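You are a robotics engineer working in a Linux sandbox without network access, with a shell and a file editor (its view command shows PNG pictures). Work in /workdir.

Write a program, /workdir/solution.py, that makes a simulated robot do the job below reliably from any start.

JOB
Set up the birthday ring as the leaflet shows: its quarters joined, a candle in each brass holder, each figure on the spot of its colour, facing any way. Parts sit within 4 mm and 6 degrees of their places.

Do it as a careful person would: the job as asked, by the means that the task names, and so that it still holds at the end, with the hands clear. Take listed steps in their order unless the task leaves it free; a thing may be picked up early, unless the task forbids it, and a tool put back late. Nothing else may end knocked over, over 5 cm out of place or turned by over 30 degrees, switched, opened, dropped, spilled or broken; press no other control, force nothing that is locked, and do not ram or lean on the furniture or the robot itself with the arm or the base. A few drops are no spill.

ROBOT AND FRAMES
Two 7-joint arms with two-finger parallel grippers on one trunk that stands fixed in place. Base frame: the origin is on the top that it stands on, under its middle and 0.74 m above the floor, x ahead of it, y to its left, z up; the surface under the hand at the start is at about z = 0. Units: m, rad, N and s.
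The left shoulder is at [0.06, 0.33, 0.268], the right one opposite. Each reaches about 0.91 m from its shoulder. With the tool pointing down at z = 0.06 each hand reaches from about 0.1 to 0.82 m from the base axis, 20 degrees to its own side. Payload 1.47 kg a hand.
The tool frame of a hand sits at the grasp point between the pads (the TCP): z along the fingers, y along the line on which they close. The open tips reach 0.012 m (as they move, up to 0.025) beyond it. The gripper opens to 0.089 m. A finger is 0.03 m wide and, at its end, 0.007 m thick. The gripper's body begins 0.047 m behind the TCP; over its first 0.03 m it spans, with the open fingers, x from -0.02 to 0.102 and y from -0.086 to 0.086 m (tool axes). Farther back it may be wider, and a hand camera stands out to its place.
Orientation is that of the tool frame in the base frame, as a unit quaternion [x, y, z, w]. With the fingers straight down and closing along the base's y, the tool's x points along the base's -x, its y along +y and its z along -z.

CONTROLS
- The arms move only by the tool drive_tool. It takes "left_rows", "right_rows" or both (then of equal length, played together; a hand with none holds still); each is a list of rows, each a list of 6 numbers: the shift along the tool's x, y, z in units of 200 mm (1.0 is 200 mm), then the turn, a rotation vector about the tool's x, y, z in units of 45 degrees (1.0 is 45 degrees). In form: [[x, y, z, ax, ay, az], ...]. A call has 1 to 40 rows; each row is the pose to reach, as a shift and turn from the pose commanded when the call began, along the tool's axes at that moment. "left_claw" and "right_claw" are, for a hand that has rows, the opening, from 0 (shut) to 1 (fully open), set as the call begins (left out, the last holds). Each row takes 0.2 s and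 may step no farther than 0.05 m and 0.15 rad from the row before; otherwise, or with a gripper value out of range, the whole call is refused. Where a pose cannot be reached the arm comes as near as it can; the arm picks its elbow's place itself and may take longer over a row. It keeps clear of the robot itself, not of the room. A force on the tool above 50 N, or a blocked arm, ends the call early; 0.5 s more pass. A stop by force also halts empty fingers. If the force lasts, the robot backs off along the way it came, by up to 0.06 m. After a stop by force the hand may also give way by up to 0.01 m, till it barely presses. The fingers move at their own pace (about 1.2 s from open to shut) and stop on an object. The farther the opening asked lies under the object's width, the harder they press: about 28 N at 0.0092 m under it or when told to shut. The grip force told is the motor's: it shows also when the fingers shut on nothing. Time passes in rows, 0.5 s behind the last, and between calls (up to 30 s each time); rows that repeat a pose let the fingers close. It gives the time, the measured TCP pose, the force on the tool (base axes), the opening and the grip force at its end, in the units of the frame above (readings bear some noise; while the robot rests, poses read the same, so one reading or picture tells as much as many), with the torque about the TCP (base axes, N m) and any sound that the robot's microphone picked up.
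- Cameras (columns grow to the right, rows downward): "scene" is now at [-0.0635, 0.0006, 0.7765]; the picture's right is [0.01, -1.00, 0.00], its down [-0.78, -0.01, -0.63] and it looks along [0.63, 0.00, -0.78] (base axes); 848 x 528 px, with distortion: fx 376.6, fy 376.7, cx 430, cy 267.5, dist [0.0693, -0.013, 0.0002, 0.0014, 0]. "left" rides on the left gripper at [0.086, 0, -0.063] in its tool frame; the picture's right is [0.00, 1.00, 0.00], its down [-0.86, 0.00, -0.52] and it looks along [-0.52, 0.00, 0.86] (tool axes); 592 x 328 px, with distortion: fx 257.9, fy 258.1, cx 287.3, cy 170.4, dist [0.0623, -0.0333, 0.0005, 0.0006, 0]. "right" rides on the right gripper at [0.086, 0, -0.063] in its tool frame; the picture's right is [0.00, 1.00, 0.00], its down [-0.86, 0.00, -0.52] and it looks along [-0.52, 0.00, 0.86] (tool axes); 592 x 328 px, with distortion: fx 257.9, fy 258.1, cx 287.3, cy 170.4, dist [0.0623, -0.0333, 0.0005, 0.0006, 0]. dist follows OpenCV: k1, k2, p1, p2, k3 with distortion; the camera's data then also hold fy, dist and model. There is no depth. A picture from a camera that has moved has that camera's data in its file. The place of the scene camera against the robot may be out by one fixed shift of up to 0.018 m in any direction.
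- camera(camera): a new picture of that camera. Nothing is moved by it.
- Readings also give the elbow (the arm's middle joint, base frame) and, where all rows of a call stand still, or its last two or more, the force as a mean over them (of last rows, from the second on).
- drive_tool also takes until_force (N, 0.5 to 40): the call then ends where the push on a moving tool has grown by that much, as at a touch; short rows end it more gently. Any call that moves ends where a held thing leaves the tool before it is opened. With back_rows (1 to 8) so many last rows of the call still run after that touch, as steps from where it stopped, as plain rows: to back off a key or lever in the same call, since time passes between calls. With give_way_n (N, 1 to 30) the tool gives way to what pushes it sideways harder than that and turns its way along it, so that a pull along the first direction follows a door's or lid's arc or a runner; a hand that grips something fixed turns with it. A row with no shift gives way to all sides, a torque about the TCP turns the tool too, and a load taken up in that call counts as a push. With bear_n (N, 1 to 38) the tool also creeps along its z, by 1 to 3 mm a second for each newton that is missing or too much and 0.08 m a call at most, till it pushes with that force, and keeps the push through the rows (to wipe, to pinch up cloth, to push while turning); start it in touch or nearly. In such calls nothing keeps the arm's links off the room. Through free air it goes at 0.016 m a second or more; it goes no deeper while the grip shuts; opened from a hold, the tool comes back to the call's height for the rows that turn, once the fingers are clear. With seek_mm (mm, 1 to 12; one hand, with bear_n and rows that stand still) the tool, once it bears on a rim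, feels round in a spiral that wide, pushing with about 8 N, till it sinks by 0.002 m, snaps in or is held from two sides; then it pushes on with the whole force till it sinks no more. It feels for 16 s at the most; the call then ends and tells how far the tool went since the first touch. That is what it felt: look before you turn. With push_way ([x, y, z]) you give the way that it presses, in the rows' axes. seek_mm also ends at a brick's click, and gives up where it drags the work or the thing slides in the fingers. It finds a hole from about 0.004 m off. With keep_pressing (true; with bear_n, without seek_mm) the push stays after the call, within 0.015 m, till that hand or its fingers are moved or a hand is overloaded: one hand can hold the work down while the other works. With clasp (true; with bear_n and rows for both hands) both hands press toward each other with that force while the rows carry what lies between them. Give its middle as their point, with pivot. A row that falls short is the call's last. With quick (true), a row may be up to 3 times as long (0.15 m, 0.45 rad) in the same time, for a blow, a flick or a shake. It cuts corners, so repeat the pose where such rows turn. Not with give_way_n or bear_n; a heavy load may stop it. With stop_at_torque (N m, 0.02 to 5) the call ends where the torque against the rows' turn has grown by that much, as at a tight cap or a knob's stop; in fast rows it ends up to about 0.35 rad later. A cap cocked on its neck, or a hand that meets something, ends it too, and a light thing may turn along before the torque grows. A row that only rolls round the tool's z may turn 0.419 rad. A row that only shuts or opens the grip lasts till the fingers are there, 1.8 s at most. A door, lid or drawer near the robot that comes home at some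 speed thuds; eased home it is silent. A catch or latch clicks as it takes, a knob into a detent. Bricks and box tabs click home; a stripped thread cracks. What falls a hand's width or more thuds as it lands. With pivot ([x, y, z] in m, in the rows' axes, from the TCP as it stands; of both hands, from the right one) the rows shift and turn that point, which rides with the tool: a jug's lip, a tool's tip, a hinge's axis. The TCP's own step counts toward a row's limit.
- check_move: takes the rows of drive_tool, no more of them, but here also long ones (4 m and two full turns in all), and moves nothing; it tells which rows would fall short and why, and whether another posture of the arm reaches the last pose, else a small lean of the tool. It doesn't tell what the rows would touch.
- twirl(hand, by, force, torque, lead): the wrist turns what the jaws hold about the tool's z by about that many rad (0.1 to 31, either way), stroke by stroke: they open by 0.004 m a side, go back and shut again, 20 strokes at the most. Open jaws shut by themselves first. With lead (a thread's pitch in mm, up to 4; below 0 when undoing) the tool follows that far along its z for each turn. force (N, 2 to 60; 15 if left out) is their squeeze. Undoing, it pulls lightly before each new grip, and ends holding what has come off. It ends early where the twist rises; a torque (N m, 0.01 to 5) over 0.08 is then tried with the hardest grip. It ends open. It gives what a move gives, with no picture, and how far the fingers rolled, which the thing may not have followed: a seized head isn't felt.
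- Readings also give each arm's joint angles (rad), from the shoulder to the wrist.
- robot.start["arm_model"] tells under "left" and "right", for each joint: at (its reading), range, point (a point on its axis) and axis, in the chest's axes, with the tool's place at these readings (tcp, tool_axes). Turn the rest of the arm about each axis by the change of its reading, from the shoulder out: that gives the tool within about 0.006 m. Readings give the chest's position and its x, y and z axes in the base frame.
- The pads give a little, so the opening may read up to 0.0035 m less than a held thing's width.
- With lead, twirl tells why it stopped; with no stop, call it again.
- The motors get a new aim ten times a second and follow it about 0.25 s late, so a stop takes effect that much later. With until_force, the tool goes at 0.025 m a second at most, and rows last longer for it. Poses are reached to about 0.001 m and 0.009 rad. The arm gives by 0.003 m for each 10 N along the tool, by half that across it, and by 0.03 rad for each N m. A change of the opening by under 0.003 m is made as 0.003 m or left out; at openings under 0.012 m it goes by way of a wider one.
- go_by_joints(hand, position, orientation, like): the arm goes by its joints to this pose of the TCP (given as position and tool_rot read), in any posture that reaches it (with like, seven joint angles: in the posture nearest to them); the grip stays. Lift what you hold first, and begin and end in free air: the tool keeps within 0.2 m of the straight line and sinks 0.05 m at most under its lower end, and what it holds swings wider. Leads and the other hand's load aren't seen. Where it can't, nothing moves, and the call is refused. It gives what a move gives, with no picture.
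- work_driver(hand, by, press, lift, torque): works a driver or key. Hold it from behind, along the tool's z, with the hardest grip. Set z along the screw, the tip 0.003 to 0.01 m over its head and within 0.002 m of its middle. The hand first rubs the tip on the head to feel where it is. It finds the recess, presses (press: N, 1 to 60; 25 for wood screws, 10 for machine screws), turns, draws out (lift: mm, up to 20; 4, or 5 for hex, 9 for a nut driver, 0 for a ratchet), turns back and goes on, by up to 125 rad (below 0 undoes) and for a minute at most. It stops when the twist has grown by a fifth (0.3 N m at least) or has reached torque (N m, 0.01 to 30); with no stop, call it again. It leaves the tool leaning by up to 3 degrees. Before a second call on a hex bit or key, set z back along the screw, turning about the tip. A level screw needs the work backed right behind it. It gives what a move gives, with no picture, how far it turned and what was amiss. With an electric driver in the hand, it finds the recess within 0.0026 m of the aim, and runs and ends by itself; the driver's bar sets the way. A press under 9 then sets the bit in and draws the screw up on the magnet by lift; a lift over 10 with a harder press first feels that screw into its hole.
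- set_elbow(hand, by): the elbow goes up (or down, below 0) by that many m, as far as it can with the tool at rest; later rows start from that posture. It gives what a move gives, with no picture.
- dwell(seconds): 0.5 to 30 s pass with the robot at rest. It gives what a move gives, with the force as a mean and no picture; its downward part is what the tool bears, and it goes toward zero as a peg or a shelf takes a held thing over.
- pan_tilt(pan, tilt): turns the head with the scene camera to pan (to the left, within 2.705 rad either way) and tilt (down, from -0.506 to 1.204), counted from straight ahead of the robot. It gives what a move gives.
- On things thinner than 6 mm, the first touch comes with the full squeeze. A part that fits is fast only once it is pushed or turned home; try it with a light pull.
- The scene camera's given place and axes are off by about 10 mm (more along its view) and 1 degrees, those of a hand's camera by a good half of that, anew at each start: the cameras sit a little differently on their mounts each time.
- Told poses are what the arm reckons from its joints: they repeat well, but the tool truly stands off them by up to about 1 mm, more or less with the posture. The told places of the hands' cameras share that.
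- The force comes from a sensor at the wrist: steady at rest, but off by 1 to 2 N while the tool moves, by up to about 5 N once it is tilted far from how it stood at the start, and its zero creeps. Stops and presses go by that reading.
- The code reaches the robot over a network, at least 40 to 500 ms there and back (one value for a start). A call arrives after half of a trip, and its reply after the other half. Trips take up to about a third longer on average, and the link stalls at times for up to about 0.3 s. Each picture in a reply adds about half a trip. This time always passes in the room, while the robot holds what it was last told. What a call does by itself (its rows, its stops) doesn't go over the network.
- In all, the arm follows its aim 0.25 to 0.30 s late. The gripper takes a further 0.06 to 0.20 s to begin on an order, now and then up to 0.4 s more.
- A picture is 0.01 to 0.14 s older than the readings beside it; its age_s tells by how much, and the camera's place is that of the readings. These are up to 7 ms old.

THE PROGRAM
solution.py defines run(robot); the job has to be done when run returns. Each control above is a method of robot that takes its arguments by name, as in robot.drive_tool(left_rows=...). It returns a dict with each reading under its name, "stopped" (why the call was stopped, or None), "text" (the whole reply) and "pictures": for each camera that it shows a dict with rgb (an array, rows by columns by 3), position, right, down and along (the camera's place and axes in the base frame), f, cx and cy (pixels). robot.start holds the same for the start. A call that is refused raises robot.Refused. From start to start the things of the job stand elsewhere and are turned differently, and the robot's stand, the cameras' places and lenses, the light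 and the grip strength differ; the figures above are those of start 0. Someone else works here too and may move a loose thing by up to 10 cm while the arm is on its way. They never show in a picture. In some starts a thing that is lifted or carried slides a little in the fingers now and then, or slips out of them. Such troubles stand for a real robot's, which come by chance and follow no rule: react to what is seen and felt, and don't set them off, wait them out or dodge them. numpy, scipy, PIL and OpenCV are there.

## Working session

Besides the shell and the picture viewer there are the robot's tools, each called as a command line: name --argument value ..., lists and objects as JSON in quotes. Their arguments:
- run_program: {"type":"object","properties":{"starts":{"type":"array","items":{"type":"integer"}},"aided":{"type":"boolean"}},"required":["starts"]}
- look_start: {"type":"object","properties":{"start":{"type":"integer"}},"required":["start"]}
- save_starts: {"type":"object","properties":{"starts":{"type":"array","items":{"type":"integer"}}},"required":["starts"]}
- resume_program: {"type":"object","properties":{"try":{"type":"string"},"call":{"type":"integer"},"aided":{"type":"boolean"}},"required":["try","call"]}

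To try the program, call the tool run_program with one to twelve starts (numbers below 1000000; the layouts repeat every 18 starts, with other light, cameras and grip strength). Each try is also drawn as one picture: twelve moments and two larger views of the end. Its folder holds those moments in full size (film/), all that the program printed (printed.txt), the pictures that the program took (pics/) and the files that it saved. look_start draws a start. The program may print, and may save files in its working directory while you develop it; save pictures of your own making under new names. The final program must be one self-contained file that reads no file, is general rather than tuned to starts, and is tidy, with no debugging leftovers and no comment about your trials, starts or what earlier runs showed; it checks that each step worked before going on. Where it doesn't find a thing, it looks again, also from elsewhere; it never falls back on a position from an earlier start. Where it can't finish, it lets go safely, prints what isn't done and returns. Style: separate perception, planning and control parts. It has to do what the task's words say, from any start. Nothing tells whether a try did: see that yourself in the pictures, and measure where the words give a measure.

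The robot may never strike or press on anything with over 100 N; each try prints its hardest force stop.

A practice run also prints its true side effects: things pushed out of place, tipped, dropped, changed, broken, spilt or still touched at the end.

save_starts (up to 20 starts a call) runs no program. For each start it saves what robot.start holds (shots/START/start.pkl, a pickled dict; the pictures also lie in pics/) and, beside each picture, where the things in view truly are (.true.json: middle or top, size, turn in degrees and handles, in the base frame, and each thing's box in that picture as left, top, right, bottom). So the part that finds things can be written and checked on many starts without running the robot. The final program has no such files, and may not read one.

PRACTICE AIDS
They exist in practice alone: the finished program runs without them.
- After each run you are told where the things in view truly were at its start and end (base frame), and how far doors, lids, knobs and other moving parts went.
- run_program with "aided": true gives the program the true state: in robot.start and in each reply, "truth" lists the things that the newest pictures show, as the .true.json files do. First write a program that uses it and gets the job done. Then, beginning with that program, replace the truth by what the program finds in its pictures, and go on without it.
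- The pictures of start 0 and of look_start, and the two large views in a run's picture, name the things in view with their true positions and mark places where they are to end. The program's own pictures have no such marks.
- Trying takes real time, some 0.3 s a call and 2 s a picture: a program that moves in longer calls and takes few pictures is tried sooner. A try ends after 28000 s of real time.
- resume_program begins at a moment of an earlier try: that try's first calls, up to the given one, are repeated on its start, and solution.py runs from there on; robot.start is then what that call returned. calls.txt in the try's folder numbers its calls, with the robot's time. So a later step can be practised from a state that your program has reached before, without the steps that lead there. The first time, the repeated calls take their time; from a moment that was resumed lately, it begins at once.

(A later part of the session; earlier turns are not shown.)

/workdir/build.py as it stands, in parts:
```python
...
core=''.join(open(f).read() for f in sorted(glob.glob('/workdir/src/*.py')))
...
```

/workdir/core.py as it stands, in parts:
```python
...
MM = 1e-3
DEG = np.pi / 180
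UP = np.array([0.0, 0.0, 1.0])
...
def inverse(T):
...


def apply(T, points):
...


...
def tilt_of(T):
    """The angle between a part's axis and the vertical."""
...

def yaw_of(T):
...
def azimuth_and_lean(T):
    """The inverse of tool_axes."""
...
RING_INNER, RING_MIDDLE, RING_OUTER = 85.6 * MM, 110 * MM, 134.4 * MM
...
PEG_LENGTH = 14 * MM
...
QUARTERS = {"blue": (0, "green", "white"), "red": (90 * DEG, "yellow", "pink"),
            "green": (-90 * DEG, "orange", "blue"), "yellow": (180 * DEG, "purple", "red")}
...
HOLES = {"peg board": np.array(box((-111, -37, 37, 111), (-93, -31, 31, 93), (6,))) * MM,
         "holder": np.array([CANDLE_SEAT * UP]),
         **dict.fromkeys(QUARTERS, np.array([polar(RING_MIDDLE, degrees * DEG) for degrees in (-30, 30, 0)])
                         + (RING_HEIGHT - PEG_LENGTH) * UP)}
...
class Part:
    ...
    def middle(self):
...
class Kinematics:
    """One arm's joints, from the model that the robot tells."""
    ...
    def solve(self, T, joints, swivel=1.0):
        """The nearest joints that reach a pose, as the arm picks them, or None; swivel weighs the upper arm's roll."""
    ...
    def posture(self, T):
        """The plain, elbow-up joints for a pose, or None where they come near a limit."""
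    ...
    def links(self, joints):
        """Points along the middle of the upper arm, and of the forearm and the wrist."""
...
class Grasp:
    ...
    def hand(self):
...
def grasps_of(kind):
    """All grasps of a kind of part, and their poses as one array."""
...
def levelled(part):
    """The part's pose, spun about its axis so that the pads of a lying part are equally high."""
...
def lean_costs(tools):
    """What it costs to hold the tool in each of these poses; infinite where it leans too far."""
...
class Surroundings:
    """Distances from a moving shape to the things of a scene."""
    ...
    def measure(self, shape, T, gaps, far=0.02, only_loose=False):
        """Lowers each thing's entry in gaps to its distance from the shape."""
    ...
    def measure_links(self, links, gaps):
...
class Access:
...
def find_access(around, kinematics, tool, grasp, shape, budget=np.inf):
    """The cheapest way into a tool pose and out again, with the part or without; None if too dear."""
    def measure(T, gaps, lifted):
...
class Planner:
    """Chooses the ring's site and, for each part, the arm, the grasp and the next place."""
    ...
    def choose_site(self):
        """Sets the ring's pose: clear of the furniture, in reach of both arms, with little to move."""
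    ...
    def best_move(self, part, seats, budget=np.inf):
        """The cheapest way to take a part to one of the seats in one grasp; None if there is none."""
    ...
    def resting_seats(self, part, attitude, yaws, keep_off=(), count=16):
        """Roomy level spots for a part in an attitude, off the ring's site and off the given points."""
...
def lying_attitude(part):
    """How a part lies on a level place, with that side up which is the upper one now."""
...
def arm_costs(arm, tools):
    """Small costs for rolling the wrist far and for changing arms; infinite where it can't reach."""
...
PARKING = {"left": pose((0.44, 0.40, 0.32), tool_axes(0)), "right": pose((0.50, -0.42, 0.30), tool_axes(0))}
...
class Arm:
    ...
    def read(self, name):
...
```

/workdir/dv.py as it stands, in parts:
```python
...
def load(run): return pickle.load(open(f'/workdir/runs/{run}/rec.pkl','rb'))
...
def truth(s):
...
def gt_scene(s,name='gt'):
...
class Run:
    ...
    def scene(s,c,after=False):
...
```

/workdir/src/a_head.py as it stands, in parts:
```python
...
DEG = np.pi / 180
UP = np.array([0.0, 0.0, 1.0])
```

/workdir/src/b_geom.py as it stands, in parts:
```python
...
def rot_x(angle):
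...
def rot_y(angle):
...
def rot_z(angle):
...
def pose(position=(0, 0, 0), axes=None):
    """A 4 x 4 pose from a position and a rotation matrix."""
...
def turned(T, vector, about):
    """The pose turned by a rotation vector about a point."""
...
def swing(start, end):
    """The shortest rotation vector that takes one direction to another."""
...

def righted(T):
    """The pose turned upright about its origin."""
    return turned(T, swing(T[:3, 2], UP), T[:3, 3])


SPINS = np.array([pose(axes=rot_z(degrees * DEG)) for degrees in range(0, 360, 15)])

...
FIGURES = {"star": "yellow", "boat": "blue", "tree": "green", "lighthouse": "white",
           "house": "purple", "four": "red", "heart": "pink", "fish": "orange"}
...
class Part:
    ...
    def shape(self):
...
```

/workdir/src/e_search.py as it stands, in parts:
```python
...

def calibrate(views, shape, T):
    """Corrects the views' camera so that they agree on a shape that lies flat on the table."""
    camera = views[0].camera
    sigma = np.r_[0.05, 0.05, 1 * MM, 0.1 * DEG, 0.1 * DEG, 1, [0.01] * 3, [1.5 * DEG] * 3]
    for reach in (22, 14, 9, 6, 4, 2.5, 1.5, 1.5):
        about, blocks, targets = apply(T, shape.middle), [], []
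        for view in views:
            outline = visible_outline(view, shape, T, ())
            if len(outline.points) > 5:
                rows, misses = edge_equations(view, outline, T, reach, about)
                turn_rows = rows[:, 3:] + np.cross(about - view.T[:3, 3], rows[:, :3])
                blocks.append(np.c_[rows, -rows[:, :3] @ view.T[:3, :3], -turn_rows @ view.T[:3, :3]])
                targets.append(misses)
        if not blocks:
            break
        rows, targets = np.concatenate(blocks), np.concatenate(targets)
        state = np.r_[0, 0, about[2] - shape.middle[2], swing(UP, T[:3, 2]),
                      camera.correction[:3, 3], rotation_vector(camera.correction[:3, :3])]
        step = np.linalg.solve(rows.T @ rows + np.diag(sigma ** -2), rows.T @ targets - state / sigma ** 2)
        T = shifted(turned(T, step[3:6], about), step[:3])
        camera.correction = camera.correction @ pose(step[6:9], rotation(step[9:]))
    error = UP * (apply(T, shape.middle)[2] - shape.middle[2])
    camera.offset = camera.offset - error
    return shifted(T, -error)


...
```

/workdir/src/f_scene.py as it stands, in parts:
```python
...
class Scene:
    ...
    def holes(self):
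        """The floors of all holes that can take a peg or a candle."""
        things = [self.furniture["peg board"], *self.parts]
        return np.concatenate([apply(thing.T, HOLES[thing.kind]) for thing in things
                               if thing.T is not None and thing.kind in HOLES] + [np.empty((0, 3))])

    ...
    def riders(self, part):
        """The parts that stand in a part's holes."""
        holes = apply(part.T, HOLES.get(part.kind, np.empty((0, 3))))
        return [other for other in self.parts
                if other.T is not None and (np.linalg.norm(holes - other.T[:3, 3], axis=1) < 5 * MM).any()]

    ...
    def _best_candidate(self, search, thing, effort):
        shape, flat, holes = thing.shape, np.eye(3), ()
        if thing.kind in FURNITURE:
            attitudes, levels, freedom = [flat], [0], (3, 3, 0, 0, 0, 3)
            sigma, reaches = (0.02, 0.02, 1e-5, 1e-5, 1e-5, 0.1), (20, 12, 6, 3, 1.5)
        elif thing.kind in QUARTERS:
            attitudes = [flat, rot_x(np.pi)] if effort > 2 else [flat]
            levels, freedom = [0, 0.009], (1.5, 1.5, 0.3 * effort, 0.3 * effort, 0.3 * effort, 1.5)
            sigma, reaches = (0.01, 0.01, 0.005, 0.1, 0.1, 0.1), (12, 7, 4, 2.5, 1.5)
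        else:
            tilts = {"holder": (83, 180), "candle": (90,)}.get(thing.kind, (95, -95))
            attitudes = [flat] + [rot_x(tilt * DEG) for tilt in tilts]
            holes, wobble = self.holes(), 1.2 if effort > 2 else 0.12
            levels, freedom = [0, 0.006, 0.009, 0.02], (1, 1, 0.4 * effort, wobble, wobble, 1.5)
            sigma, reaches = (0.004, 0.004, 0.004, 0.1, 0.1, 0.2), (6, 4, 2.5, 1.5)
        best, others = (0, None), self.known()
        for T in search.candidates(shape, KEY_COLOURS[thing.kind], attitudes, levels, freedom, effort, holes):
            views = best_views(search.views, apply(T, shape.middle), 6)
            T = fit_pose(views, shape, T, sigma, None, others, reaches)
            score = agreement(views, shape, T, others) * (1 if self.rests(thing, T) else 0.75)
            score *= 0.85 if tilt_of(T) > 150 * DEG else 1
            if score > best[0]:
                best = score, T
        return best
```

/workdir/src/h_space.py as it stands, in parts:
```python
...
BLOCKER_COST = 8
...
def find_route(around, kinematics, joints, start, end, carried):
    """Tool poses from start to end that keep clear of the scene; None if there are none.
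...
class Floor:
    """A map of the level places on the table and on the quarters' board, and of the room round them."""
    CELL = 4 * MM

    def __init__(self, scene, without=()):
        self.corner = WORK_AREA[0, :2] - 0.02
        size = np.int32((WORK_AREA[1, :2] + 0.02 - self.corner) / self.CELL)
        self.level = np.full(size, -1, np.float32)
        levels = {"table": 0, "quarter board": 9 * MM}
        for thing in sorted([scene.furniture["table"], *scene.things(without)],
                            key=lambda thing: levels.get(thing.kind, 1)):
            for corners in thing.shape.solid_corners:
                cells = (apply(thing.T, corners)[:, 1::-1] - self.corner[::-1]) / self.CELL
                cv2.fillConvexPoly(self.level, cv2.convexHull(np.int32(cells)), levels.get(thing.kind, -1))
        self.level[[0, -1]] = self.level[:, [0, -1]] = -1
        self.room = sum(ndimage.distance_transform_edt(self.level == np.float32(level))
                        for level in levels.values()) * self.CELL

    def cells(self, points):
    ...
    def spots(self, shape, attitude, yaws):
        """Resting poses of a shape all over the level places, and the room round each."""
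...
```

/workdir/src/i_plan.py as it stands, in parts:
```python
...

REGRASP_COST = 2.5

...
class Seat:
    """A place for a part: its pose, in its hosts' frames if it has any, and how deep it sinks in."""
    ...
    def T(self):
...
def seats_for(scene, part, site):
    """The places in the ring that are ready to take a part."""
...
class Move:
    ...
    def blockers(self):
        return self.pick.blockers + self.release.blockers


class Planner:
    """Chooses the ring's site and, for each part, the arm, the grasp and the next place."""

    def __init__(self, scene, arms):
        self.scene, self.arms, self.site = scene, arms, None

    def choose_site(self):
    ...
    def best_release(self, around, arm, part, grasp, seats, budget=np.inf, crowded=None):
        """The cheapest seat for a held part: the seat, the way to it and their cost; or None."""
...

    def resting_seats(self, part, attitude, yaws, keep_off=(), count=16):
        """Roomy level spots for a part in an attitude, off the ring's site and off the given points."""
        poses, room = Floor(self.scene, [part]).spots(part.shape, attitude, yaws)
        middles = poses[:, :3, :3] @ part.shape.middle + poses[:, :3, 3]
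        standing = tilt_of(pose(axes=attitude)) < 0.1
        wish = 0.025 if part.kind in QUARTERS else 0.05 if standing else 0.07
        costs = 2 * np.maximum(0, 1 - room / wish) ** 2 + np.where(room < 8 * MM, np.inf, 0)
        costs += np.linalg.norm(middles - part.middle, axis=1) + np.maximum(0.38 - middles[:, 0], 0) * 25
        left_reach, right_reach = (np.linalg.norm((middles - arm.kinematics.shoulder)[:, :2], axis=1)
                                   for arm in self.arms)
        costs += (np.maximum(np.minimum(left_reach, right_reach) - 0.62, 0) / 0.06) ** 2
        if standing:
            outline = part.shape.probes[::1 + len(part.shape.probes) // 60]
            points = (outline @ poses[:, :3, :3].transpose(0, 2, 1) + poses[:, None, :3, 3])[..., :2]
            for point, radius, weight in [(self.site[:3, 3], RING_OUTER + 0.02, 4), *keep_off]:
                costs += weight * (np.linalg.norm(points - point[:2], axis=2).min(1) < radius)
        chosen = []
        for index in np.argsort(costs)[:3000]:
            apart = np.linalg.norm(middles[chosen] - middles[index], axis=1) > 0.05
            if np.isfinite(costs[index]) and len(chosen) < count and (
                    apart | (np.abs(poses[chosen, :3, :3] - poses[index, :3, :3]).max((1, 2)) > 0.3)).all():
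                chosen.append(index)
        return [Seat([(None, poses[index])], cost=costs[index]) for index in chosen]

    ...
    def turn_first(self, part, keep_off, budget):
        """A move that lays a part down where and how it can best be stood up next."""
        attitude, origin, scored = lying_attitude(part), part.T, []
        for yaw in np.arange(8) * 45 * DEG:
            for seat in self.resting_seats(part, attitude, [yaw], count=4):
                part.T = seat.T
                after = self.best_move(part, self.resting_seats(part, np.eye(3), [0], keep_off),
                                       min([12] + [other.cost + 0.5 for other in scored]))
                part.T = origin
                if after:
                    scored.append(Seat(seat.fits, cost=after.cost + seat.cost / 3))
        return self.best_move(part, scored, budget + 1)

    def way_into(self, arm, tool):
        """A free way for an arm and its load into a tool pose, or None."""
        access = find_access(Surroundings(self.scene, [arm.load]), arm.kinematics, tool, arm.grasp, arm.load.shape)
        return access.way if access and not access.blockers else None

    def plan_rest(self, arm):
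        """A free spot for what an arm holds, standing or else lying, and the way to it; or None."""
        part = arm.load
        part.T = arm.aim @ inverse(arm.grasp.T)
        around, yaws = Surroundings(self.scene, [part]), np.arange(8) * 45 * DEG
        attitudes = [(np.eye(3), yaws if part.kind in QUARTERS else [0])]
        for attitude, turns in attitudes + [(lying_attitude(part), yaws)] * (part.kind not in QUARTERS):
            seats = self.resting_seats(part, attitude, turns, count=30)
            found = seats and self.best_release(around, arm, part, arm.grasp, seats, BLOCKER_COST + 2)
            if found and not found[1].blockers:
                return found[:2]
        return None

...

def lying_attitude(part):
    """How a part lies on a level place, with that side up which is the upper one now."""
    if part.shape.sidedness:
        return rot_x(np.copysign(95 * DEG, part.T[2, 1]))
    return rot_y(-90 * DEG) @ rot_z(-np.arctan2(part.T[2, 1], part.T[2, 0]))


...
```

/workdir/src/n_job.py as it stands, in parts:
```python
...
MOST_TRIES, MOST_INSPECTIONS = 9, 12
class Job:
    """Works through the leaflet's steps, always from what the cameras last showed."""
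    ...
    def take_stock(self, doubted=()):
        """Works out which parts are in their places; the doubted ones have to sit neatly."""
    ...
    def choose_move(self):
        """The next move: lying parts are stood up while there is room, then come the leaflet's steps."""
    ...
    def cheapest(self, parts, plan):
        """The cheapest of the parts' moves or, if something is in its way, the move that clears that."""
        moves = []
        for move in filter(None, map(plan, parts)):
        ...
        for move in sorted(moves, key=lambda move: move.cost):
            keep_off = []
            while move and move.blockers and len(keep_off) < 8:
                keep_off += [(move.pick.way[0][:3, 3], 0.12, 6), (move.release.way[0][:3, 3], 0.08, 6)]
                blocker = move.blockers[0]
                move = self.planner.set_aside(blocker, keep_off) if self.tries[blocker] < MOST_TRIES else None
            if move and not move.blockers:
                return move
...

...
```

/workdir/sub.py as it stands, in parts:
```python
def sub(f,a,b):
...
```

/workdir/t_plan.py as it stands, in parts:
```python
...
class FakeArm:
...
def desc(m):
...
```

View /workdir/v/a.png

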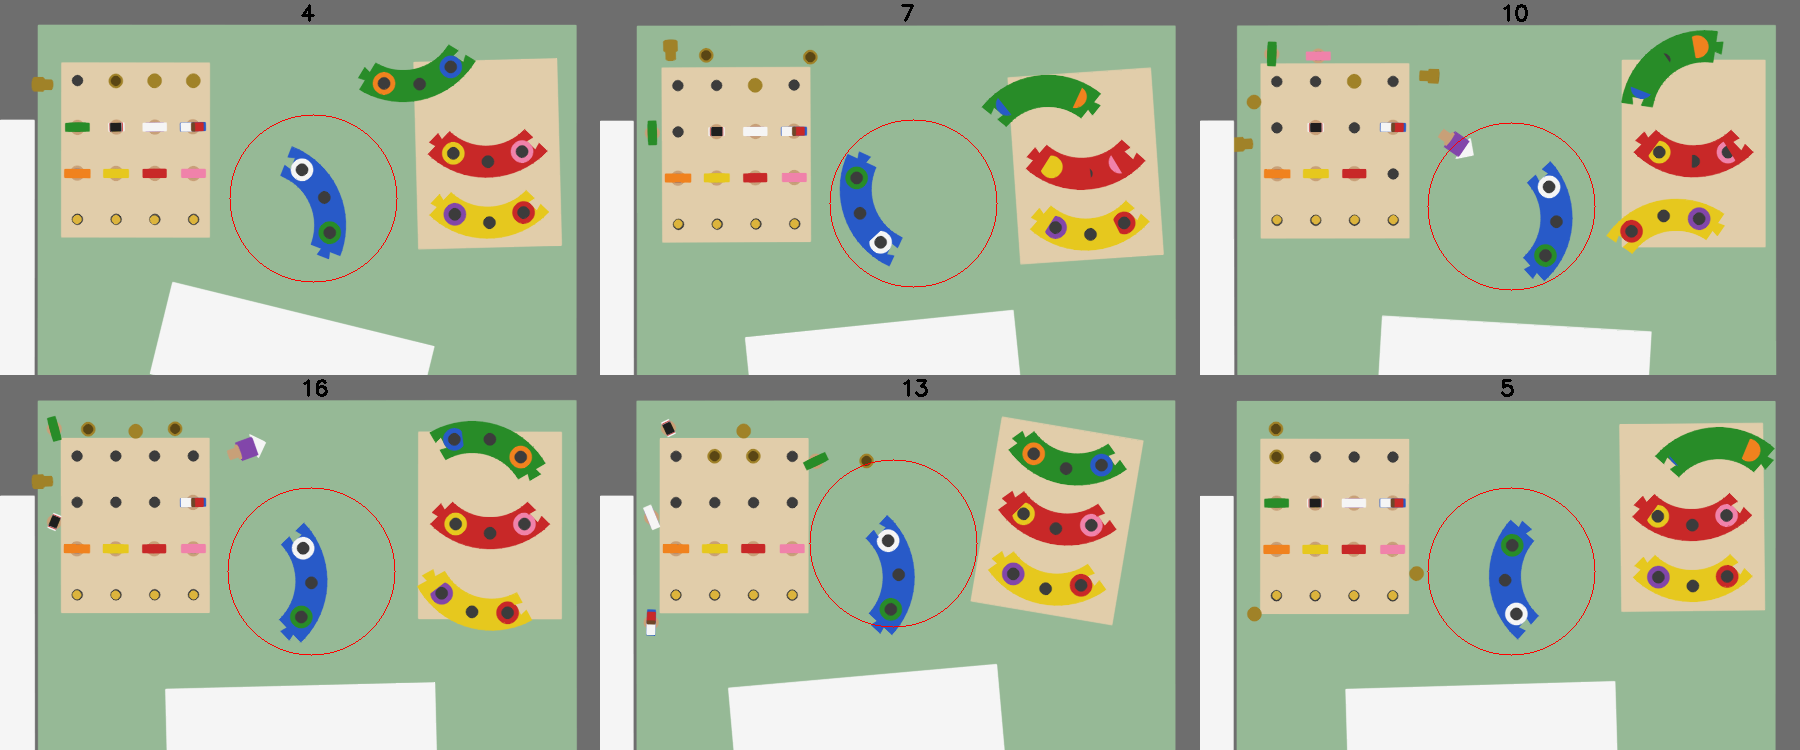

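```bash
cd /workdir && cat > t15.py <<'EOF'
from t_plan import *
for s in map(int,sys.argv[1:]):
    sc=gt_scene(s)
    st=pickle.load(open(f'shots/{s}/start.pkl','rb')); arms=[FakeArm(h,st) for h in('left','right')]
    P=Planner(sc,arms); P.choose_site()
    for p in sc.parts:
        if p.upright or p.kind!='holder': continue
        print(s,p.kind,p.middle.round(3),[ (t['centre'],t['size'],t.get('tilt'),t.get('yaw')) for k,t in truth(s) if k=='holder' and np.linalg.norm(np.array(t['centre'])-p.middle)<0.02])
        around,(grasps,local)=Surroundings(sc,[p]),grasps_of('holder'); tools=levelled(p)@local
        base=np.array([g.cost for g in grasps])+lean_costs(tools); low=tools[:, 2, 3] + 0.023 * tools[:, 2, 2] - 0.0135 * np.abs(tools[:, 2, 0])
        base[low<1*MM]=np.inf; c=base+arm_costs(arms[0],tools); ends=lean_costs(local)
        n=0
        for i in np.argsort(c):
            if not np.isfinite(c[i]): break
            a=find_access(around,arms[0].kinematics,tools[i],grasps[i],p.shape)
            gaps=around.measure(grasps[i].hand,tools[i],{}); j=arms[0].kinematics.posture(tools[i])
            if j is not None: around.measure_links(arms[0].kinematics.links(j),gaps)
            az,le=azimuth_and_lean(tools[i])
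            if a or n<6: print('  ',f'c{c[i]:.1f} end{ends[i]:.1f} az{az/DEG:.0f} lean{np.linalg.norm(le)/DEG:.0f}',j is not None,a and round(a.cost,1),{t.kind:round(g*1000) for t,g in gaps.items() if g<0.005})
            n+=1
            if n>40: break
        print('  finite',np.isfinite(c).sum())
EOF
UA=0.07 python t15.py 4 7 16 | cut -c1-170
```

```text
4 holder [0.666 0.432 0.009] [([0.665, 0.432, 0.01], [0.021, 0.021, 0.029], 77, -177.0)]
   c0.6 endinf az88 lean4 True None {'table': 5, 'counter': -10}
   c0.7 endinf az88 lean6 True None {'table': 4, 'counter': 1}
   c0.7 endinf az-92 lean4 True None {'table': 5, 'counter': -10}
   c0.7 endinf az-92 lean6 True None {'table': 4, 'counter': 1}
   c0.8 end2.4 az88 lean14 True None {'table': 2, 'counter': -38}
   c0.8 endinf az84 lean15 True None {'table': -1, 'counter': -13}
   c1.3 endinf az88 lean6 True 0.8 {'counter': 3}
   c1.3 endinf az-92 lean6 True 0.8 {'counter': 3}
  finite 290
7 holder [0.72  0.388 0.009] [([0.721, 0.387, 0.01], [0.021, 0.021, 0.029], 77, 130.0)]
   c0.5 endinf az1 lean1 True 0.0 {'table': 5}
   c0.6 endinf az1 lean11 True 0.1 {'table': 3}
   c0.8 endinf az4 lean15 True None {'table': -1}
   c0.8 endinf az3 lean19 True None {'table': -3}
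   c0.8 endinf az-0 lean19 True None {'table': -3, 'counter': 5}
   c0.9 endinf az-179 lean1 False None {'table': 5}
   c1.0 endinf az1 lean1 True 0.1 {'table': 5}
   c1.1 endinf az1 lean1 True 0.0 {}
   c1.2 endinf az1 lean11 True 0.1 {'table': 5}
   c1.2 endinf az1 lean11 True 0.0 {}
   c1.2 endinf az1 lean1 True 0.0 {}
   c1.3 endinf az1 lean9 True 0.1 {'table': 3}
   c1.4 endinf az4 lean15 True 0.2 {'table': 2}
   c1.5 endinf az-1 lean15 True 0.2 {'table': 2}
  finite 194
16 holder [0.63  0.433 0.01 ] [([0.631, 0.433, 0.01], [0.021, 0.021, 0.029], 77, 41.0)]
   c0.6 endinf az92 lean3 True None {'lighthouse': 4, 'counter': -12}
   c0.7 endinf az-88 lean3 True None {'lighthouse': 4, 'counter': -12}
   c0.7 endinf az92 lean7 True None {'table': 4, 'counter': -22}
   c0.7 endinf az-88 lean7 True None {'table': 4, 'counter': -22}
   c0.8 endinf az92 lean13 True None {'lighthouse': -4, 'table': 3, 'counter': -3}
   c0.9 endinf az-88 lean13 True None {'lighthouse': -4, 'table': 3, 'counter': -3}
  finite 306
```

```bash
cd /workdir && cat > t16.py <<'EOF'
from t_plan import *
for s in map(int,sys.argv[1:]):
    sc=gt_scene(s)
    st=pickle.load(open(f'shots/{s}/start.pkl','rb')); arms=[FakeArm(h,st) for h in('left','right')]
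    P=Planner(sc,arms); P.choose_site()
    for part in sc.parts:
        if part.upright or part.kind!='holder': continue
        attitude, origin = lying_attitude(part), part.T
        print(attitude.round(2))
        for yaw in np.arange(8) * 45 * DEG:
            for seat in P.resting_seats(part, attitude, [yaw], count=2):
                part.T = seat.T
                t=time.time(); after = P.best_move(part, P.resting_seats(part, np.eye(3), [0]),12)
                print(round(yaw/DEG),part.middle.round(3),round(seat.cost,1),after and desc(after),round(time.time()-t,1))
                part.T = origin
                m=P.best_move(part,[seat]); print('      there:',m and desc(m))
EOF
UA=0.07 python t16.py 7 | cut -c1-190
```

```text
[[-0.    0.   -1.  ]
 [-1.   -0.05  0.  ]
 [-0.05  1.    0.  ]]
0 [0.64 0.08 0.01] 0.4 holder     r c4.9 (g0.6 p0.1 r0.1) w21 [0.624 0.08  0.03 ] az-0 lean50 -> [0.625 0.061 0.031] az-75 lean40 tilt0  0.3
      there: None
0 [ 0.6  -0.02  0.01] 0.4 holder     r c5.0 (g0.6 p0.1 r0.1) w21 [ 0.584 -0.02   0.03 ] az-0 lean50 -> [0.625 0.061 0.031] az-75 lean40 tilt0  0.2
      there: None
45 [0.64 0.08 0.01] 0.4 holder     r c4.9 (g0.6 p0.1 r0.1) w21 [0.629 0.069 0.03 ] az45 lean50 -> [0.625 0.061 0.031] az-75 lean40 tilt0  0.2
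      there: None
45 [ 0.58 -0.    0.01] 0.4 holder     r c5.0 (g0.6 p0.1 r0.1) w21 [ 0.569 -0.011  0.03 ] az45 lean50 -> [0.625 0.061 0.031] az-75 lean40 tilt0  0.2
      there: None
90 [0.64 0.08 0.01] 0.4 holder     r c5.0 (g0.6 p0.1 r0.1) w21 [0.64  0.064 0.03 ] az90 lean50 -> [0.625 0.061 0.031] az-75 lean40 tilt0  0.2
      there: None
90 [ 0.6  -0.02  0.01] 0.4 holder     r c5.3 (g0.6 p0.3 r0.1) w21 [ 0.6   -0.036  0.03 ] az90 lean50 -> [0.625 0.061 0.031] az-75 lean40 tilt0  0.2
      there: None
135 [0.64 0.08 0.01] 0.4 None 0.0
      there: None
135 [ 0.6  -0.02  0.01] 0.4 holder     r c5.9 (g0.6 p0.1 r0.1) w21 [ 0.611 -0.031  0.03 ] az135 lean50 -> [0.625 0.061 0.031] az-75 lean40 tilt0  0.5
      there: None
180 [0.64 0.08 0.01] 0.4 None 0.0
      there: None
180 [ 0.6  -0.02  0.01] 0.4 None 0.0
      there: None
225 [0.64 0.08 0.01] 0.4 None 0.0
      there: None
225 [ 0.6  -0.02  0.01] 0.4 None 0.0
      there: None
270 [0.64 0.08 0.01] 0.4 None 1.2
      there: None
270 [ 0.6  -0.02  0.01] 0.4 holder     l c5.5 (g0.6 p0.4 r0.1) w21 [ 0.6   -0.001  0.029] az-90 lean60 -> [0.62  0.098 0.034] az90 lean30 tilt0  0.2
      there: None
315 [0.64 0.08 0.01] 0.4 None 0.8
      there: None
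315 [ 0.6  -0.02  0.01] 0.4 holder     l c5.4 (g0.6 p0.1 r0.1) w21 [ 0.589 -0.009  0.03 ] az-45 lean50 -> [0.375 0.121 0.031] az-105 lean40 tilt0  0.3
      there: None
```

```bash
cd /workdir && cat sub.py && cat > /tmp/e1.py <<'EOF'
import sys; sys.path.insert(0,'/workdir')
from sub import sub
sub('b_geom.py','''def righted(T):
    """The pose turned upright about its origin."""
    return turned(T, swing(T[:3, 2], UP), T[:3, 3])


''','')
sub('i_plan.py','''def lying_attitude(part):
    """How a part lies on a level place, with that side up which is the upper one now."""
    if part.shape.sidedness:
        return rot_x(np.copysign(95 * DEG, part.T[2, 1]))
    return rot_y(-90 * DEG) @ rot_z(-np.arctan2(part.T[2, 1], part.T[2, 0]))
''','''def lying_attitude(kind, T):
    """How a part lies on a level place, with that side up which is the upper one in a pose."""
    if kind in FIGURES:
        return rot_x(np.copysign(95 * DEG, T[2, 1]))
    return rot_y(-(77 if kind == "holder" else 90) * DEG) @ rot_z(-np.arctan2(T[2, 1], T[2, 0]))
''')
sub('i_plan.py','attitude, origin, scored = lying_attitude(part), part.T, []','attitude, origin, scored = lying_attitude(part.kind, levelled(part)), part.T, []')
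sub('i_plan.py','[(lying_attitude(part), yaws)]','[(lying_attitude(part.kind, part.T), yaws)]')
sub('e_search.py','def calibrate','def calibrate')
sub('f_scene.py','"holder": (83, 180)','"holder": (77, 180)')
EOF
python /tmp/e1.py; python build.py; grep -h -o '"tilt": [0-9]*' shots/*/pics/*.true.json | sort | uniq -c | sort -k3 -n | tail -20; python - <<'EOF'
import sys; sys.path.insert(0,'/workdir')
from dv import *
for s in range(18):
    print(s,[(k,t['centre'],t.get('tilt')) for k,t in truth(s) if t.get('tilt',0)>12])
EOF
```

```text
def sub(f,a,b):
    f='/workdir/src/'+f if '/' not in f and f[1]=='_' else f
    s=open(f).read(); assert s.count(a)==1,(f,s.count(a),a); open(f,'w').write(s.replace(a,b))
    819 "tilt": 0
      3 "tilt": 2
      6 "tilt": 5
      3 "tilt": 11
      3 "tilt": 12
      3 "tilt": 14
     18 "tilt": 77
      3 "tilt": 90
      6 "tilt": 95
0 []
1 [('boat', [0.532, 0.094, 0.009], 95)]
2 []
3 []
4 [('holder', [0.665, 0.432, 0.01], 77)]
5 []
6 [('holder', [0.641, 0.139, 0.01], 77), ('boat', [0.471, 0.11, 0.009], 95)]
7 [('holder', [0.721, 0.387, 0.01], 77)]
8 []
9 []
10 [('holder', [0.679, 0.134, 0.01], 90), ('holder', [0.57, 0.433, 0.01], 77)]
11 [('holder', [0.647, 0.137, 0.01], 77)]
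12 [('green', [0.662, -0.154, 0.019], 14)]
13 []
14 []
15 []
16 [('holder', [0.631, 0.433, 0.01], 77)]
17 []
```

```bash
cd /workdir && cp -r src bak/src3 && cat > /tmp/e2.py <<'EOF'
import sys; sys.path.insert(0,'/workdir')
from sub import sub
sub('h_space.py','''    """A map of the level places on the table and on the quarters' board, and of the room round them."""
    CELL = 4 * MM

    def __init__(self, scene, without=()):''','''    """A map of the level places on the table and on the quarters' board, and of the room round them."""
    CELL = 4 * MM

    def __init__(self, scene, without=(), keep_off=NOWHERE):''')
sub('h_space.py','''        self.level[[0, -1]] = self.level[:, [0, -1]] = -1
''','''        self.level[self.cells(keep_off)] = self.level[[0, -1]] = self.level[:, [0, -1]] = -1
''')
sub('a_head.py','''UP = np.array([0.0, 0.0, 1.0])
''','''UP = np.array([0.0, 0.0, 1.0])
NOWHERE = np.empty((0, 3))
''')
sub('f_scene.py','+ [np.empty((0, 3))])','+ [NOWHERE])')
sub('f_scene.py','HOLES.get(part.kind, np.empty((0, 3)))','HOLES.get(part.kind, NOWHERE)')
sub('i_plan.py','''        return self.pick.blockers + self.release.blockers
''','''        return self.pick.blockers + self.release.blockers

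    @property
    def low_points(self):
        """Points of the part and of the hand where they pass so low that other parts could be in the way."""
        probes = np.concatenate([self.grasp.hand.probes, apply(inverse(self.grasp.T), self.part.shape.probes)])
        points = np.concatenate([apply(T, probes) for T in self.pick.way + self.release.way])
        return points[points[:, 2] < 0.115]
''')
s=open('/workdir/src/i_plan.py').read()
a=s.index('    def resting_seats('); b=s.index('    def way_into(')
s=s[:a]+'''    def resting_seats(self, part, attitude, yaws, keep_off=NOWHERE, count=16):
        """Roomy level spots for a part in an attitude, clear of the given points and of the ring's site."""
        poses, room = Floor(self.scene, [part], keep_off).spots(part.shape, attitude, yaws)
        middles = poses[:, :3, :3] @ part.shape.middle + poses[:, :3, 3]
        standing = tilt_of(pose(axes=attitude)) < 0.1
        wish = 0.025 if part.kind in QUARTERS else 0.05 if standing else 0.07
        costs = 2 * np.maximum(0, 1 - room / wish) ** 2 + np.where(room < 8 * MM, np.inf, 0)
        costs += np.linalg.norm(middles - part.middle, axis=1) + np.maximum(0.38 - middles[:, 0], 0) * 25
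        left_reach, right_reach = (np.linalg.norm((middles - arm.kinematics.shoulder)[:, :2], axis=1)
                                   for arm in self.arms)
        costs += (np.maximum(np.minimum(left_reach, right_reach) - 0.62, 0) / 0.06) ** 2
        if standing:
            outline = part.shape.probes[::1 + len(part.shape.probes) // 60]
            points = outline @ poses[:, :3, :3].transpose(0, 2, 1) + poses[:, None, :3, 3] - self.site[:3, 3]
            costs += 4 * (np.linalg.norm(points[..., :2], axis=2).min(1) < RING_OUTER + 0.02)
            costs += 3 * (part.kind == "candle")
        chosen = []
        for index in np.argsort(costs)[:3000]:
            apart = np.linalg.norm(middles[chosen] - middles[index], axis=1) > 0.05
            if np.isfinite(costs[index]) and len(chosen) < count and (
                    apart | (np.abs(poses[chosen, :3, :3] - poses[index, :3, :3]).max((1, 2)) > 0.3)).all():
                chosen.append(index)
        return [Seat([(None, poses[index])], cost=costs[index]) for index in chosen]

    def standing_seats(self, part, keep_off=NOWHERE, count=16):
        """Free places where a part can stand; a candle is safest in a hole of the peg board."""
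        if part.kind in QUARTERS:
            yaws = yaw_of(part.T) + np.arange(12) * 30 * DEG
            return self.resting_seats(part, np.eye(3), yaws, keep_off, 2 * count)
        seats, board = self.resting_seats(part, np.eye(3), [0], keep_off, count), self.scene.furniture["peg board"]
        if part.kind == "candle" and board.T is not None:
            taken = np.concatenate([keep_off, *(apply(other.T, other.shape.probes) for other in self.scene.parts
                                                if other.T is not None and other is not part)])
            for hole in HOLES["peg board"]:
                room = np.linalg.norm((taken - apply(board.T, hole))[:, :2], axis=1).min(initial=1)
                if room > 0.025:
                    seats.append(Seat([(board, pose(hole))], PEG_LENGTH, cost=0.05 / room))
        return sorted(seats, key=lambda seat: seat.cost)

    def set_aside(self, part, keep_off=NOWHERE):
        """The next move on a part's way to stand upright at a free place, or None."""
        best = self.best_move(part, self.standing_seats(part, keep_off), np.inf if part.upright else 12)
        if part.upright or part.kind in QUARTERS or (best and best.cost < 8):
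            return best
        attitude = lying_attitude(part.kind, levelled(part))
        stops = [seat for yaw in np.arange(8) * 45 * DEG for seat in self.resting_seats(part, attitude, [yaw], count=4)]
        return self.by_way_of(part, stops, lambda: self.standing_seats(part, keep_off), best) or best

    def by_way_of(self, part, stops, goals, rival):
        """A move to that stop from which a part gets to its goals best; None if the rival move is better."""
        origin, scored = part.T, []
        for stop in stops:
            part.T = stop.T
            after = self.best_move(part, goals(), min([14] + [other.cost + 0.5 for other in scored]))
            part.T = origin
            if after:
                scored.append(Seat(stop.fits, stop.depth, cost=after.cost + stop.cost / 3))
        return self.best_move(part, scored, rival.cost - REGRASP_COST if rival else np.inf)

'''+s[b:]
a=s.index('        around, yaws = Surroundings(self.scene, [part]), np.arange(8)'); b=s.index('def lying_attitude')
s=s[:a]+'''        around, choices = Surroundings(self.scene, [part]), [self.standing_seats(part, count=30)]
        if part.kind not in QUARTERS:
            yaws = np.arange(8) * 45 * DEG
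            choices.append(self.resting_seats(part, lying_attitude(part.kind, part.T), yaws, count=30))
        for seats in filter(None, choices):
            found = self.best_release(around, arm, part, arm.grasp, seats, BLOCKER_COST + 2)
            if found and not found[1].blockers:
                return found[:2]
        return None

    def next_move(self, part):
        """The next move on a part's way into the ring: there at once, or to a better place first."""
        seats = seats_for(self.scene, part, self.site)
        if not seats:
            return None
        direct = self.best_move(part, seats)
        if direct and (direct.cost < 6 or part.upright):
            return direct
        if part.upright:
            stops = self.standing_seats(part, apply(part.T, part.shape.probes), 6)
            return self.by_way_of(part, stops, lambda: seats, None)
        aside = self.set_aside(part)
        return direct if direct and not (aside and aside.cost + REGRASP_COST < direct.cost) else aside


'''+s[b:]
s=s.replace('REGRASP_COST = 2.5','REGRASP_COST = 1.5')
open('/workdir/src/i_plan.py','w').write(s)
sub('n_job.py','''            keep_off = []
            while move and move.blockers and len(keep_off) < 8:
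                keep_off += [(move.pick.way[0][:3, 3], 0.12, 6), (move.release.way[0][:3, 3], 0.08, 6)]
                blocker = move.blockers[0]
                move = self.planner.set_aside(blocker, keep_off) if self.tries[blocker] < MOST_TRIES else None
''','''            keep_off = []
            while move and move.blockers and len(keep_off) < 4:
                blocker = move.blockers[0]
                keep_off.append(move.low_points)
                move = self.tries[blocker] < MOST_TRIES and self.planner.set_aside(blocker, np.concatenate(keep_off))
''')
EOF
python /tmp/e2.py; python build.py
cat > t_plan.py <<'EOF'
from dv import *
import os; core.UPPER_ARM_ROOM=float(os.environ.get("UA",core.UPPER_ARM_ROOM))
class FakeArm:
    def __init__(s,side,st):
        s.side=side; s.kinematics=Kinematics(st['arm_model'][side],st['chest position']); s.parked=True
        s.aim=PARKING[side]
def desc(m):
    def d(T): az,le=azimuth_and_lean(T); return f'{T[:3,3].round(3)} az{az/DEG:.0f} lean{np.linalg.norm(le)/DEG:.0f}'
    return f'{m.part.kind:10s} {m.arm.side[0]} c{m.cost:.1f} (g{m.grasp.cost:.1f} p{m.pick.cost:.1f} r{m.release.cost:.1f}) w{m.grasp.width*1000:.0f} {d(m.pick.way[0])} -> {d(m.release.way[0])} {"FINAL" if m.seat.final else "tilt%.0f"%(tilt_of(m.seat.T)/DEG)+"H"*bool(m.seat.depth)} {[b.kind for b in m.blockers] or ""}'
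def fake_job(s,sc=None):
    st=pickle.load(open(f'shots/{s}/start.pkl','rb')); J=Job.__new__(Job); J.scene=sc or gt_scene(s); J.arms=[FakeArm(h,st) for h in('left','right')]
    J.planner=Planner(J.scene,J.arms); J.tries=dict.fromkeys(J.scene.parts,0); J.redone=dict.fromkeys(J.scene.parts,0); J.find_lost=lambda:None; J.missing=set()
    return J
def step(J,verbose=False,say=print):
    sc=J.scene; t=time.time(); m=J.choose_move()
    if not m: return None
    a=m.arm; J.tries[m.part]+=1
    r1=find_route(Surroundings(sc),a.kinematics,a.kinematics.posture(a.aim),a.aim,m.pick.way[-1],[(m.grasp.hand,np.eye(4))])
    j=a.kinematics.solve(m.pick.way[-1],a.kinematics.posture(m.pick.way[0]))
    r2=find_route(Surroundings(sc,[m.part]),a.kinematics,j,m.pick.way[-1],m.release.way[-1],[(m.grasp.hand,np.eye(4)),(m.part.shape,inverse(m.grasp.T))])
    if verbose or m.cost>5.5 or not m.seat.final or not r1 or not r2 or time.time()-t>6: say('  ',desc(m),r1 and len(r1),r2 and len(r2),f'{time.time()-t:.1f}s')
    m.part.T=m.release.way[0]@inverse(m.grasp.T)
    for b in J.arms:
        b.parked=b is not a
        if b.parked: b.aim=PARKING[b.side]
    a.aim=m.release.way[-1] if a.kinematics.posture(m.release.way[-1]) is not None else a.aim
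    J.take_stock()
    return m
def simulate(s,verbose=False):
    J=fake_job(s); t0=time.time(); J.take_stock(); P=J.planner; print('== start',s,'site',P.site[:2,3],round(yaw_of(P.site)/DEG)); n=0
    while n<45 and step(J,verbose): n+=1
    print('   moves',n,'STUCK '*any(not p.placed for p in J.scene.parts),[p.kind for p in J.scene.parts if not p.placed] or '',f'{time.time()-t0:.0f}s',flush=True)
    return J
if __name__=='__main__':
    for s in map(int,[a for a in sys.argv[1:] if a!='v']): simulate(s,'v' in sys.argv)
EOF
time bash t_planall.sh | cut -c1-150
```

```text
== start 0 site [.502 .002] 30
 candle l c.4 (g.0 p.0 r.0) w12 [.441 .37 .071] az1 lean0 -> [.663 .362 .073] az-2 lean0 tilt0H 13 8 1.3s
 moves 21 9s
== start 1 site [.458 .014] 45
 boat r c7.1 (g2.4 p.1 r.0) w40 [.532 .092 .028] az100 lean55 -> [.629 -.076 .036] az-60 lean40 tilt0 23 27 .2s
 heart r c7.3 (g2.9 p.1 r.0) w38 [.449 .093 .029] az67 lean46 -> [.618 .02 .056] az180 lean50 tilt0 25 26 .2s
 moves 22 4s
== start 2 site [.49 -.002] 0
 house r c7.6 (g2.9 p.1 r.0) w37 [.495 .086 .029] az60 lean47 -> [.64 .078 .049] az-90 lean50 tilt0 17 26 .1s
 moves 21 2s
== start 3 site [.498 -.01] 60
 moves 20 8s
== start 4 site [.482 -.002] 0
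 holder l c6.8 (g.6 p.8 r.0) w21 [.666 .438 .033] az88 lean6 -> [.445 .075 .034] az-45 lean3 tilt77 16 22 5.6s
 holder l c3.3 (g.0 p.1 r.1) w21 [.449 .071 .03] az-45 lean17 -> [.604 .096 .032] az15 lean60 tilt0 5 20 .1s
 moves 22 8s
== start 5 site [.486 .002] 150
 candle l c.8 (g.0 p.0 r.0) w12 [.448 .255 .072] az-14 lean0 -> [.67 .378 .073] az-0 lean0 tilt0H 11 9 3.6s
 candle l c1.4 (g.0 p.0 r.5) w12 [.448 .316 .072] az-4 lean0 -> [.67 .316 .073] az-0 lean0 tilt0H 8 8 3.7s
 candle l c1.5 (g.0 p.0 r.2) w12 [.446 .378 .072] az3 lean10 -> [.668 .255 .073] az-15 lean10 tilt0H 8 9 4.9s
 holder l c7.2 (g.6 p1.0 r.5) w21 [.42 .402 .041] az97 lean60 -> [.576 -.043 .047] az-60 lean60 FINAL 26 40 3.1s
 four r c2.5 (g.0 p.0 r.0) w12 [.522 .249 .06] az90 lean29 -> [.591 -.001 .06] az30 lean30 FINAL 20 15 11.8s
 heart r c.5 (g.0 p.0 r.0) w12 [.522 .19 .062] az90 lean10 -> [.484 -.109 .062] az30 lean10 FINAL 14 12 6.5s
 fish l c3.1 (g.3 p.0 r1.1) w12 [.522 .375 .068] az-90 lean10 -> [.58 .06 .068] az120 lean10 FINAL 16 33 8.3s
 house r c5.7 (g.0 p1.1 r.0) w12 [.596 .245 .058] az90 lean50 -> [.541 -.102 .058] az90 lean50 FINAL 21 11 8.4s
 candle l c3.3 (g.5 p.0 r1.1) w12 [.664 .254 .088] az-0 lean30 -> [.576 -.05 .103] az-30 lean30 FINAL 13 10 43.9s
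 moves 23 105s
== start 6 site [.486 .002] 0
 holder r c4.2 (g.6 p.0 r.1) w21 [.638 .128 .033] az79 lean36 -> [.64 .08 .031] az-90 lean40 tilt0 18 26 .1s
 boat r c6.4 (g2.4 p.1 r.0) w40 [.471 .11 .029] az90 lean45 -> [.585 -.201 .042] az75 lean50 tilt0 27 17 .1s
 holder l c6.3 (g1.2 p1.4 r1.1) w21 [.709 .195 .045] az-19 lean40 -> [.48 -.106 .051] az-15 lean40 FINAL 12 12 .9s
 lighthouse l c1.8 (g.0 p.0 r.5) w12 [.596 .318 .062] az-90 lean10 -> [.579 .058 .062] az-30 lean10 FINAL 16 12 7.4s
 tree l c4.3 (g.0 p.0 r.9) w12 [.597 .374 .061] az-90 lean20 -> [.638 .124 .055] az120 lean20 tilt0 14 36 6.9s
 candle l c1.1 (g.5 p.0 r.2) w12 [.447 .316 .088] az4 lean10 -> [.485 -.107 .105] az-45 lean10 FINAL 8 13 16.6s
 candle l c1.4 (g.0 p.0 r.5) w12 [.445 .377 .071] az2 lean20 -> [.592 .004 .087] az-30 lean20 FINAL 15 13 6.4s
 moves 23 50s
== start 7 site [.474 -.002] 0
 holder l c6.4 (g.6 p1.1 r1.3) w21 [.708 .332 .043] az-18 lean40 -> [.36 . .049] az-30 lean40 FINAL 11 16 8.9s
 holder l c8.6 (g1.2 p3.1 r1.8) w21 [.659 .255 .051] az-25 lean40 -> [.468 .108 .051] az-0 lean40 FINAL 12 9 9.6s
 boat r c2.9 (g.0 p.0 r.0) w12 [.591 .184 .061] az90 lean30 -> [.634 -.102 .054] az15 lean30 tilt0 19 18 6.5s
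 house l c3.8 (g.3 p1.3 r.0) w12 [.591 .256 .068] az-89 lean11 -> [.357 .162 .062] az-30 lean10 tilt0 16 12 4.9s
 holder l c7.5 (g.6 p1.0 r1.0) w21 [.699 .169 .04] az-27 lean60 -> [.471 -.101 .047] az-75 lean60 FINAL 47 15 6.3s
 boat r c.8 (g.0 p.0 r.0) w12 [.64 -.1 .056] az15 lean0 -> [.529 -.097 .062] az30 lean0 FINAL 12 5 11.4s
 star l c6.4 (g2.9 p.5 r1.3) w39 [.5 .314 .074] az0 lean20 -> [.515 .101 .074] az-30 lean20 FINAL 7 8 27.0s
 house l c.8 (g.0 p.0 r.8) w12 [.36 .16 .056] az-30 lean0 -> [.379 .053 .062] az-45 lean0 FINAL 7 5 21.8s
 four r c2.6 (g.0 p.1 r.0) w12 [.516 .247 .06] az91 lean29 -> [.374 -.06 .06] az30 lean30 FINAL 20 15 25.4s
 heart r c.5 (g.0 p.0 r.0) w12 [.517 .188 .062] az90 lean10 -> [.418 .092 .062] az45 lean10 FINAL 14 10 19.2s
 candle r c.4 (g.0 p.0 r.0) w12 [.441 .25 .071] az59 lean10 -> [.473 .107 .088] az45 lean10 FINAL 7 6 33.5s
 candle r c.0 (g.0 p.0 r.0) w12 [.443 .19 .072] az50 lean0 -> [.364 -.002 .088] az45 lean0 FINAL 5 8 33.6s
 candle r c1.6 (g.0 p.0 r.0) w12 [.439 .308 .07] az64 lean30 -> [.469 -.115 .086] az30 lean30 FINAL 10 14 51.0s
 moves 17 STUCK ['tree', 'lighthouse', 'fish', 'holder', 'candle'] 296s
== start 8 site [.462 .026] 45
 heart l c11.4 (g2.9 p.1 r.1) w38 [.524 .126 .027] az-79 lean4 -> [.634 .074 .028] az-135 lean5 tilt95 14 11 1.1s
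 heart r c7.0 (g2.4 p.2 r.0) w38 [.623 .063 .027] az45 lean45 -> [.64 .08 .053] az-90 lean50 tilt0 16 26 .1s
 moves 22 5s
== start 9 site [.466 .006] 30
 moves 15 STUCK ['green', 'boat', 'fish', 'holder', 'candle'] 18s
== start 10 site [.47 .002] 0
 holder r c5.2 (g.6 p.2 r.0) w21 [.678 .115 .028] az87 lean58 -> [.629 -.096 .034] az-60 lean30 tilt0 22 27 4.8s
 house r c6.7 (g2.9 p.1 r.0) w37 [.558 .073 .029] az55 lean46 -> [.626 .078 .049] az-75 lean50 tilt0 24 25 3.0s
 lighthouse l c1.6 (g.0 p.0 r.0) w12 [.597 .316 .062] az-90 lean0 -> [.64 .04 .056] az-30 lean0 tilt0 15 11 3.7s
 holder l c9.0 (g1.2 p1.9 r.0) w21 [.57 .437 .036] az-86 lean34 -> [.457 .083 .036] az-45 lean33 tilt77 15 11 6.4s
 holder l c3.6 (g.6 p.2 r.0) w21 [.445 .095 .029] az-45 lean37 -> [.387 .148 .039] az-60 lean40 tilt0 12 15 .2s
 moves 25 24s
== start 11 site [.498 .006] 15
 holder r c4.2 (g.6 p.0 r.0) w21 [.646 .123 .032] az90 lean45 -> [.64 .082 .034] az-90 lean30 tilt0 21 29 .1s
 holder l c8.5 (g.6 p2.4 r.9) w21 [.71 .228 .043] az-20 lean40 -> [.656 .122 .043] az-30 lean40 tilt0 19 5 4.4s
 lighthouse l c5.4 (g2.4 p1.1 r.9) w22 [.718 .327 .047] az-24 lean20 -> [.579 .082 .053] az-30 lean20 FINAL 10 10 34.0s
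 tree l c6.5 (g.0 p.1 r.5) w12 [.593 .309 .059] az62 lean40 -> [.653 .124 .053] az-30 lean40 tilt0 21 23 37.9s
 boat r c7.1 (g.3 p1.2 r.0) w12 [.711 .16 .053] az88 lean60 -> [.565 -.083 .059] az45 lean60 FINAL 15 14 .9s
 candle r c1.8 (g.0 p.0 r.0) w12 [.446 .312 .071] az61 lean20 -> [.523 -.102 .087] az30 lean20 FINAL 21 14 63.8s
 candle l c3.0 (g.3 p.0 r1.0) w12 [.442 .377 .077] az5 lean20 -> [.599 .038 .093] az-30 lean20 FINAL 6 12 21.0s
 moves 23 173s
== start 12 site [.454 .006] 0
 candle l c.3 (g.0 p.1 r.0) w12 [.399 .379 .072] az3 lean0 -> [.621 .317 .073] az-0 lean0 tilt0H 14 8 .4s
 moves 21 3s
== start 13 site [.53 .03] 45
 holder r c1.8 (g.0 p.0 r.0) w21 [.661 .072 .041] az39 lean9 -> [.378 .117 .041] az60 lean10 tilt0 16 10 .9s
 holder l c6.3 (g.6 p2.3 r.1) w21 [.666 .318 .049] az-9 lean40 -> [.448 .109 .049] az-15 lean40 FINAL 10 10 8.7s
 star l c.4 (g.0 p.0 r.2) w12 [.523 .317 .062] az-90 lean0 -> [.502 .136 .062] az-30 lean0 FINAL 18 11 12.8s
 tree r c6.0 (g2.9 p.6 r.0) w37 [.661 .155 .05] az25 lean30 -> [.635 .058 .056] az30 lean30 FINAL 18 5 17.6s
 candle l c2.1 (g.0 p.1 r.0) w12 [.449 .379 .073] az2 lean0 -> [.523 .317 .073] az-0 lean0 tilt0H 6 5 8.7s
 boat l c5.6 (g1.8 p1.4 r.0) w40 [.405 .413 .047] az-92 lean20 -> [.384 .136 .045] az-45 lean20 tilt0 17 11 15.9s
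 boat r c.9 (g.0 p.0 r.0) w12 [.38 .14 .056] az45 lean0 -> [.636 .002 .062] az30 lean0 FINAL 17 10 6.5s
 four r c1.5 (g.0 p.2 r.0) w12 [.523 .252 .061] az90 lean19 -> [.498 -.078 .061] az30 lean20 FINAL 13 13 8.5s
 heart r c.5 (g.0 p.0 r.0) w12 [.523 .191 .062] az90 lean10 -> [.422 .057 .062] az45 lean10 FINAL 13 10 7.7s
 candle r c.0 (g.0 p.0 r.0) w12 [.449 .193 .072] az47 lean0 -> [.452 .108 .088] az45 lean0 FINAL 6 5 21.8s
 candle r c.4 (g.0 p.0 r.0) w12 [.448 .253 .072] az55 lean10 -> [.45 -.049 .088] az30 lean10 FINAL 6 11 23.4s
 moves 16 STUCK ['lighthouse', 'house', 'fish', 'holder', 'holder', 'candle', 'candle'] 163s
== start 14 site [.49 .002] 15
 moves 20 2s
== start 15 site [.486 -.006] 15
 moves 20 3s
== start 16 site [.486 .002] 0
 holder l c8.9 (g1.2 p1.5 r.2) w21 [.636 .43 .032] az-85 lean15 -> [.386 .122 .032] az-42 lean15 tilt77 17 31 7.2s
 holder l c3.6 (g.0 p.1 r.0) w21 [.371 .129 .03] az135 lean17 -> [.376 .124 .032] az75 lean60 tilt0 30 22 2.6s
 house l c1.5 (g2.3 p.2 r.1) w37 [.685 .099 .028] az-70 lean15 -> [.38 -.073 .029] az90 lean15 tilt95 32 28 1.8s
 house l c6.7 (g2.4 p.2 r.2) w37 [.38 -.062 .028] az-90 lean45 -> [.621 .095 .046] az-165 lean50 tilt0 35 23 .1s
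 moves 24 19s
== start 17 site [.498 -.002] 30
 moves 20 3s
real	8m8.476s
user	14m5.606s
sys	0m0.326s
```

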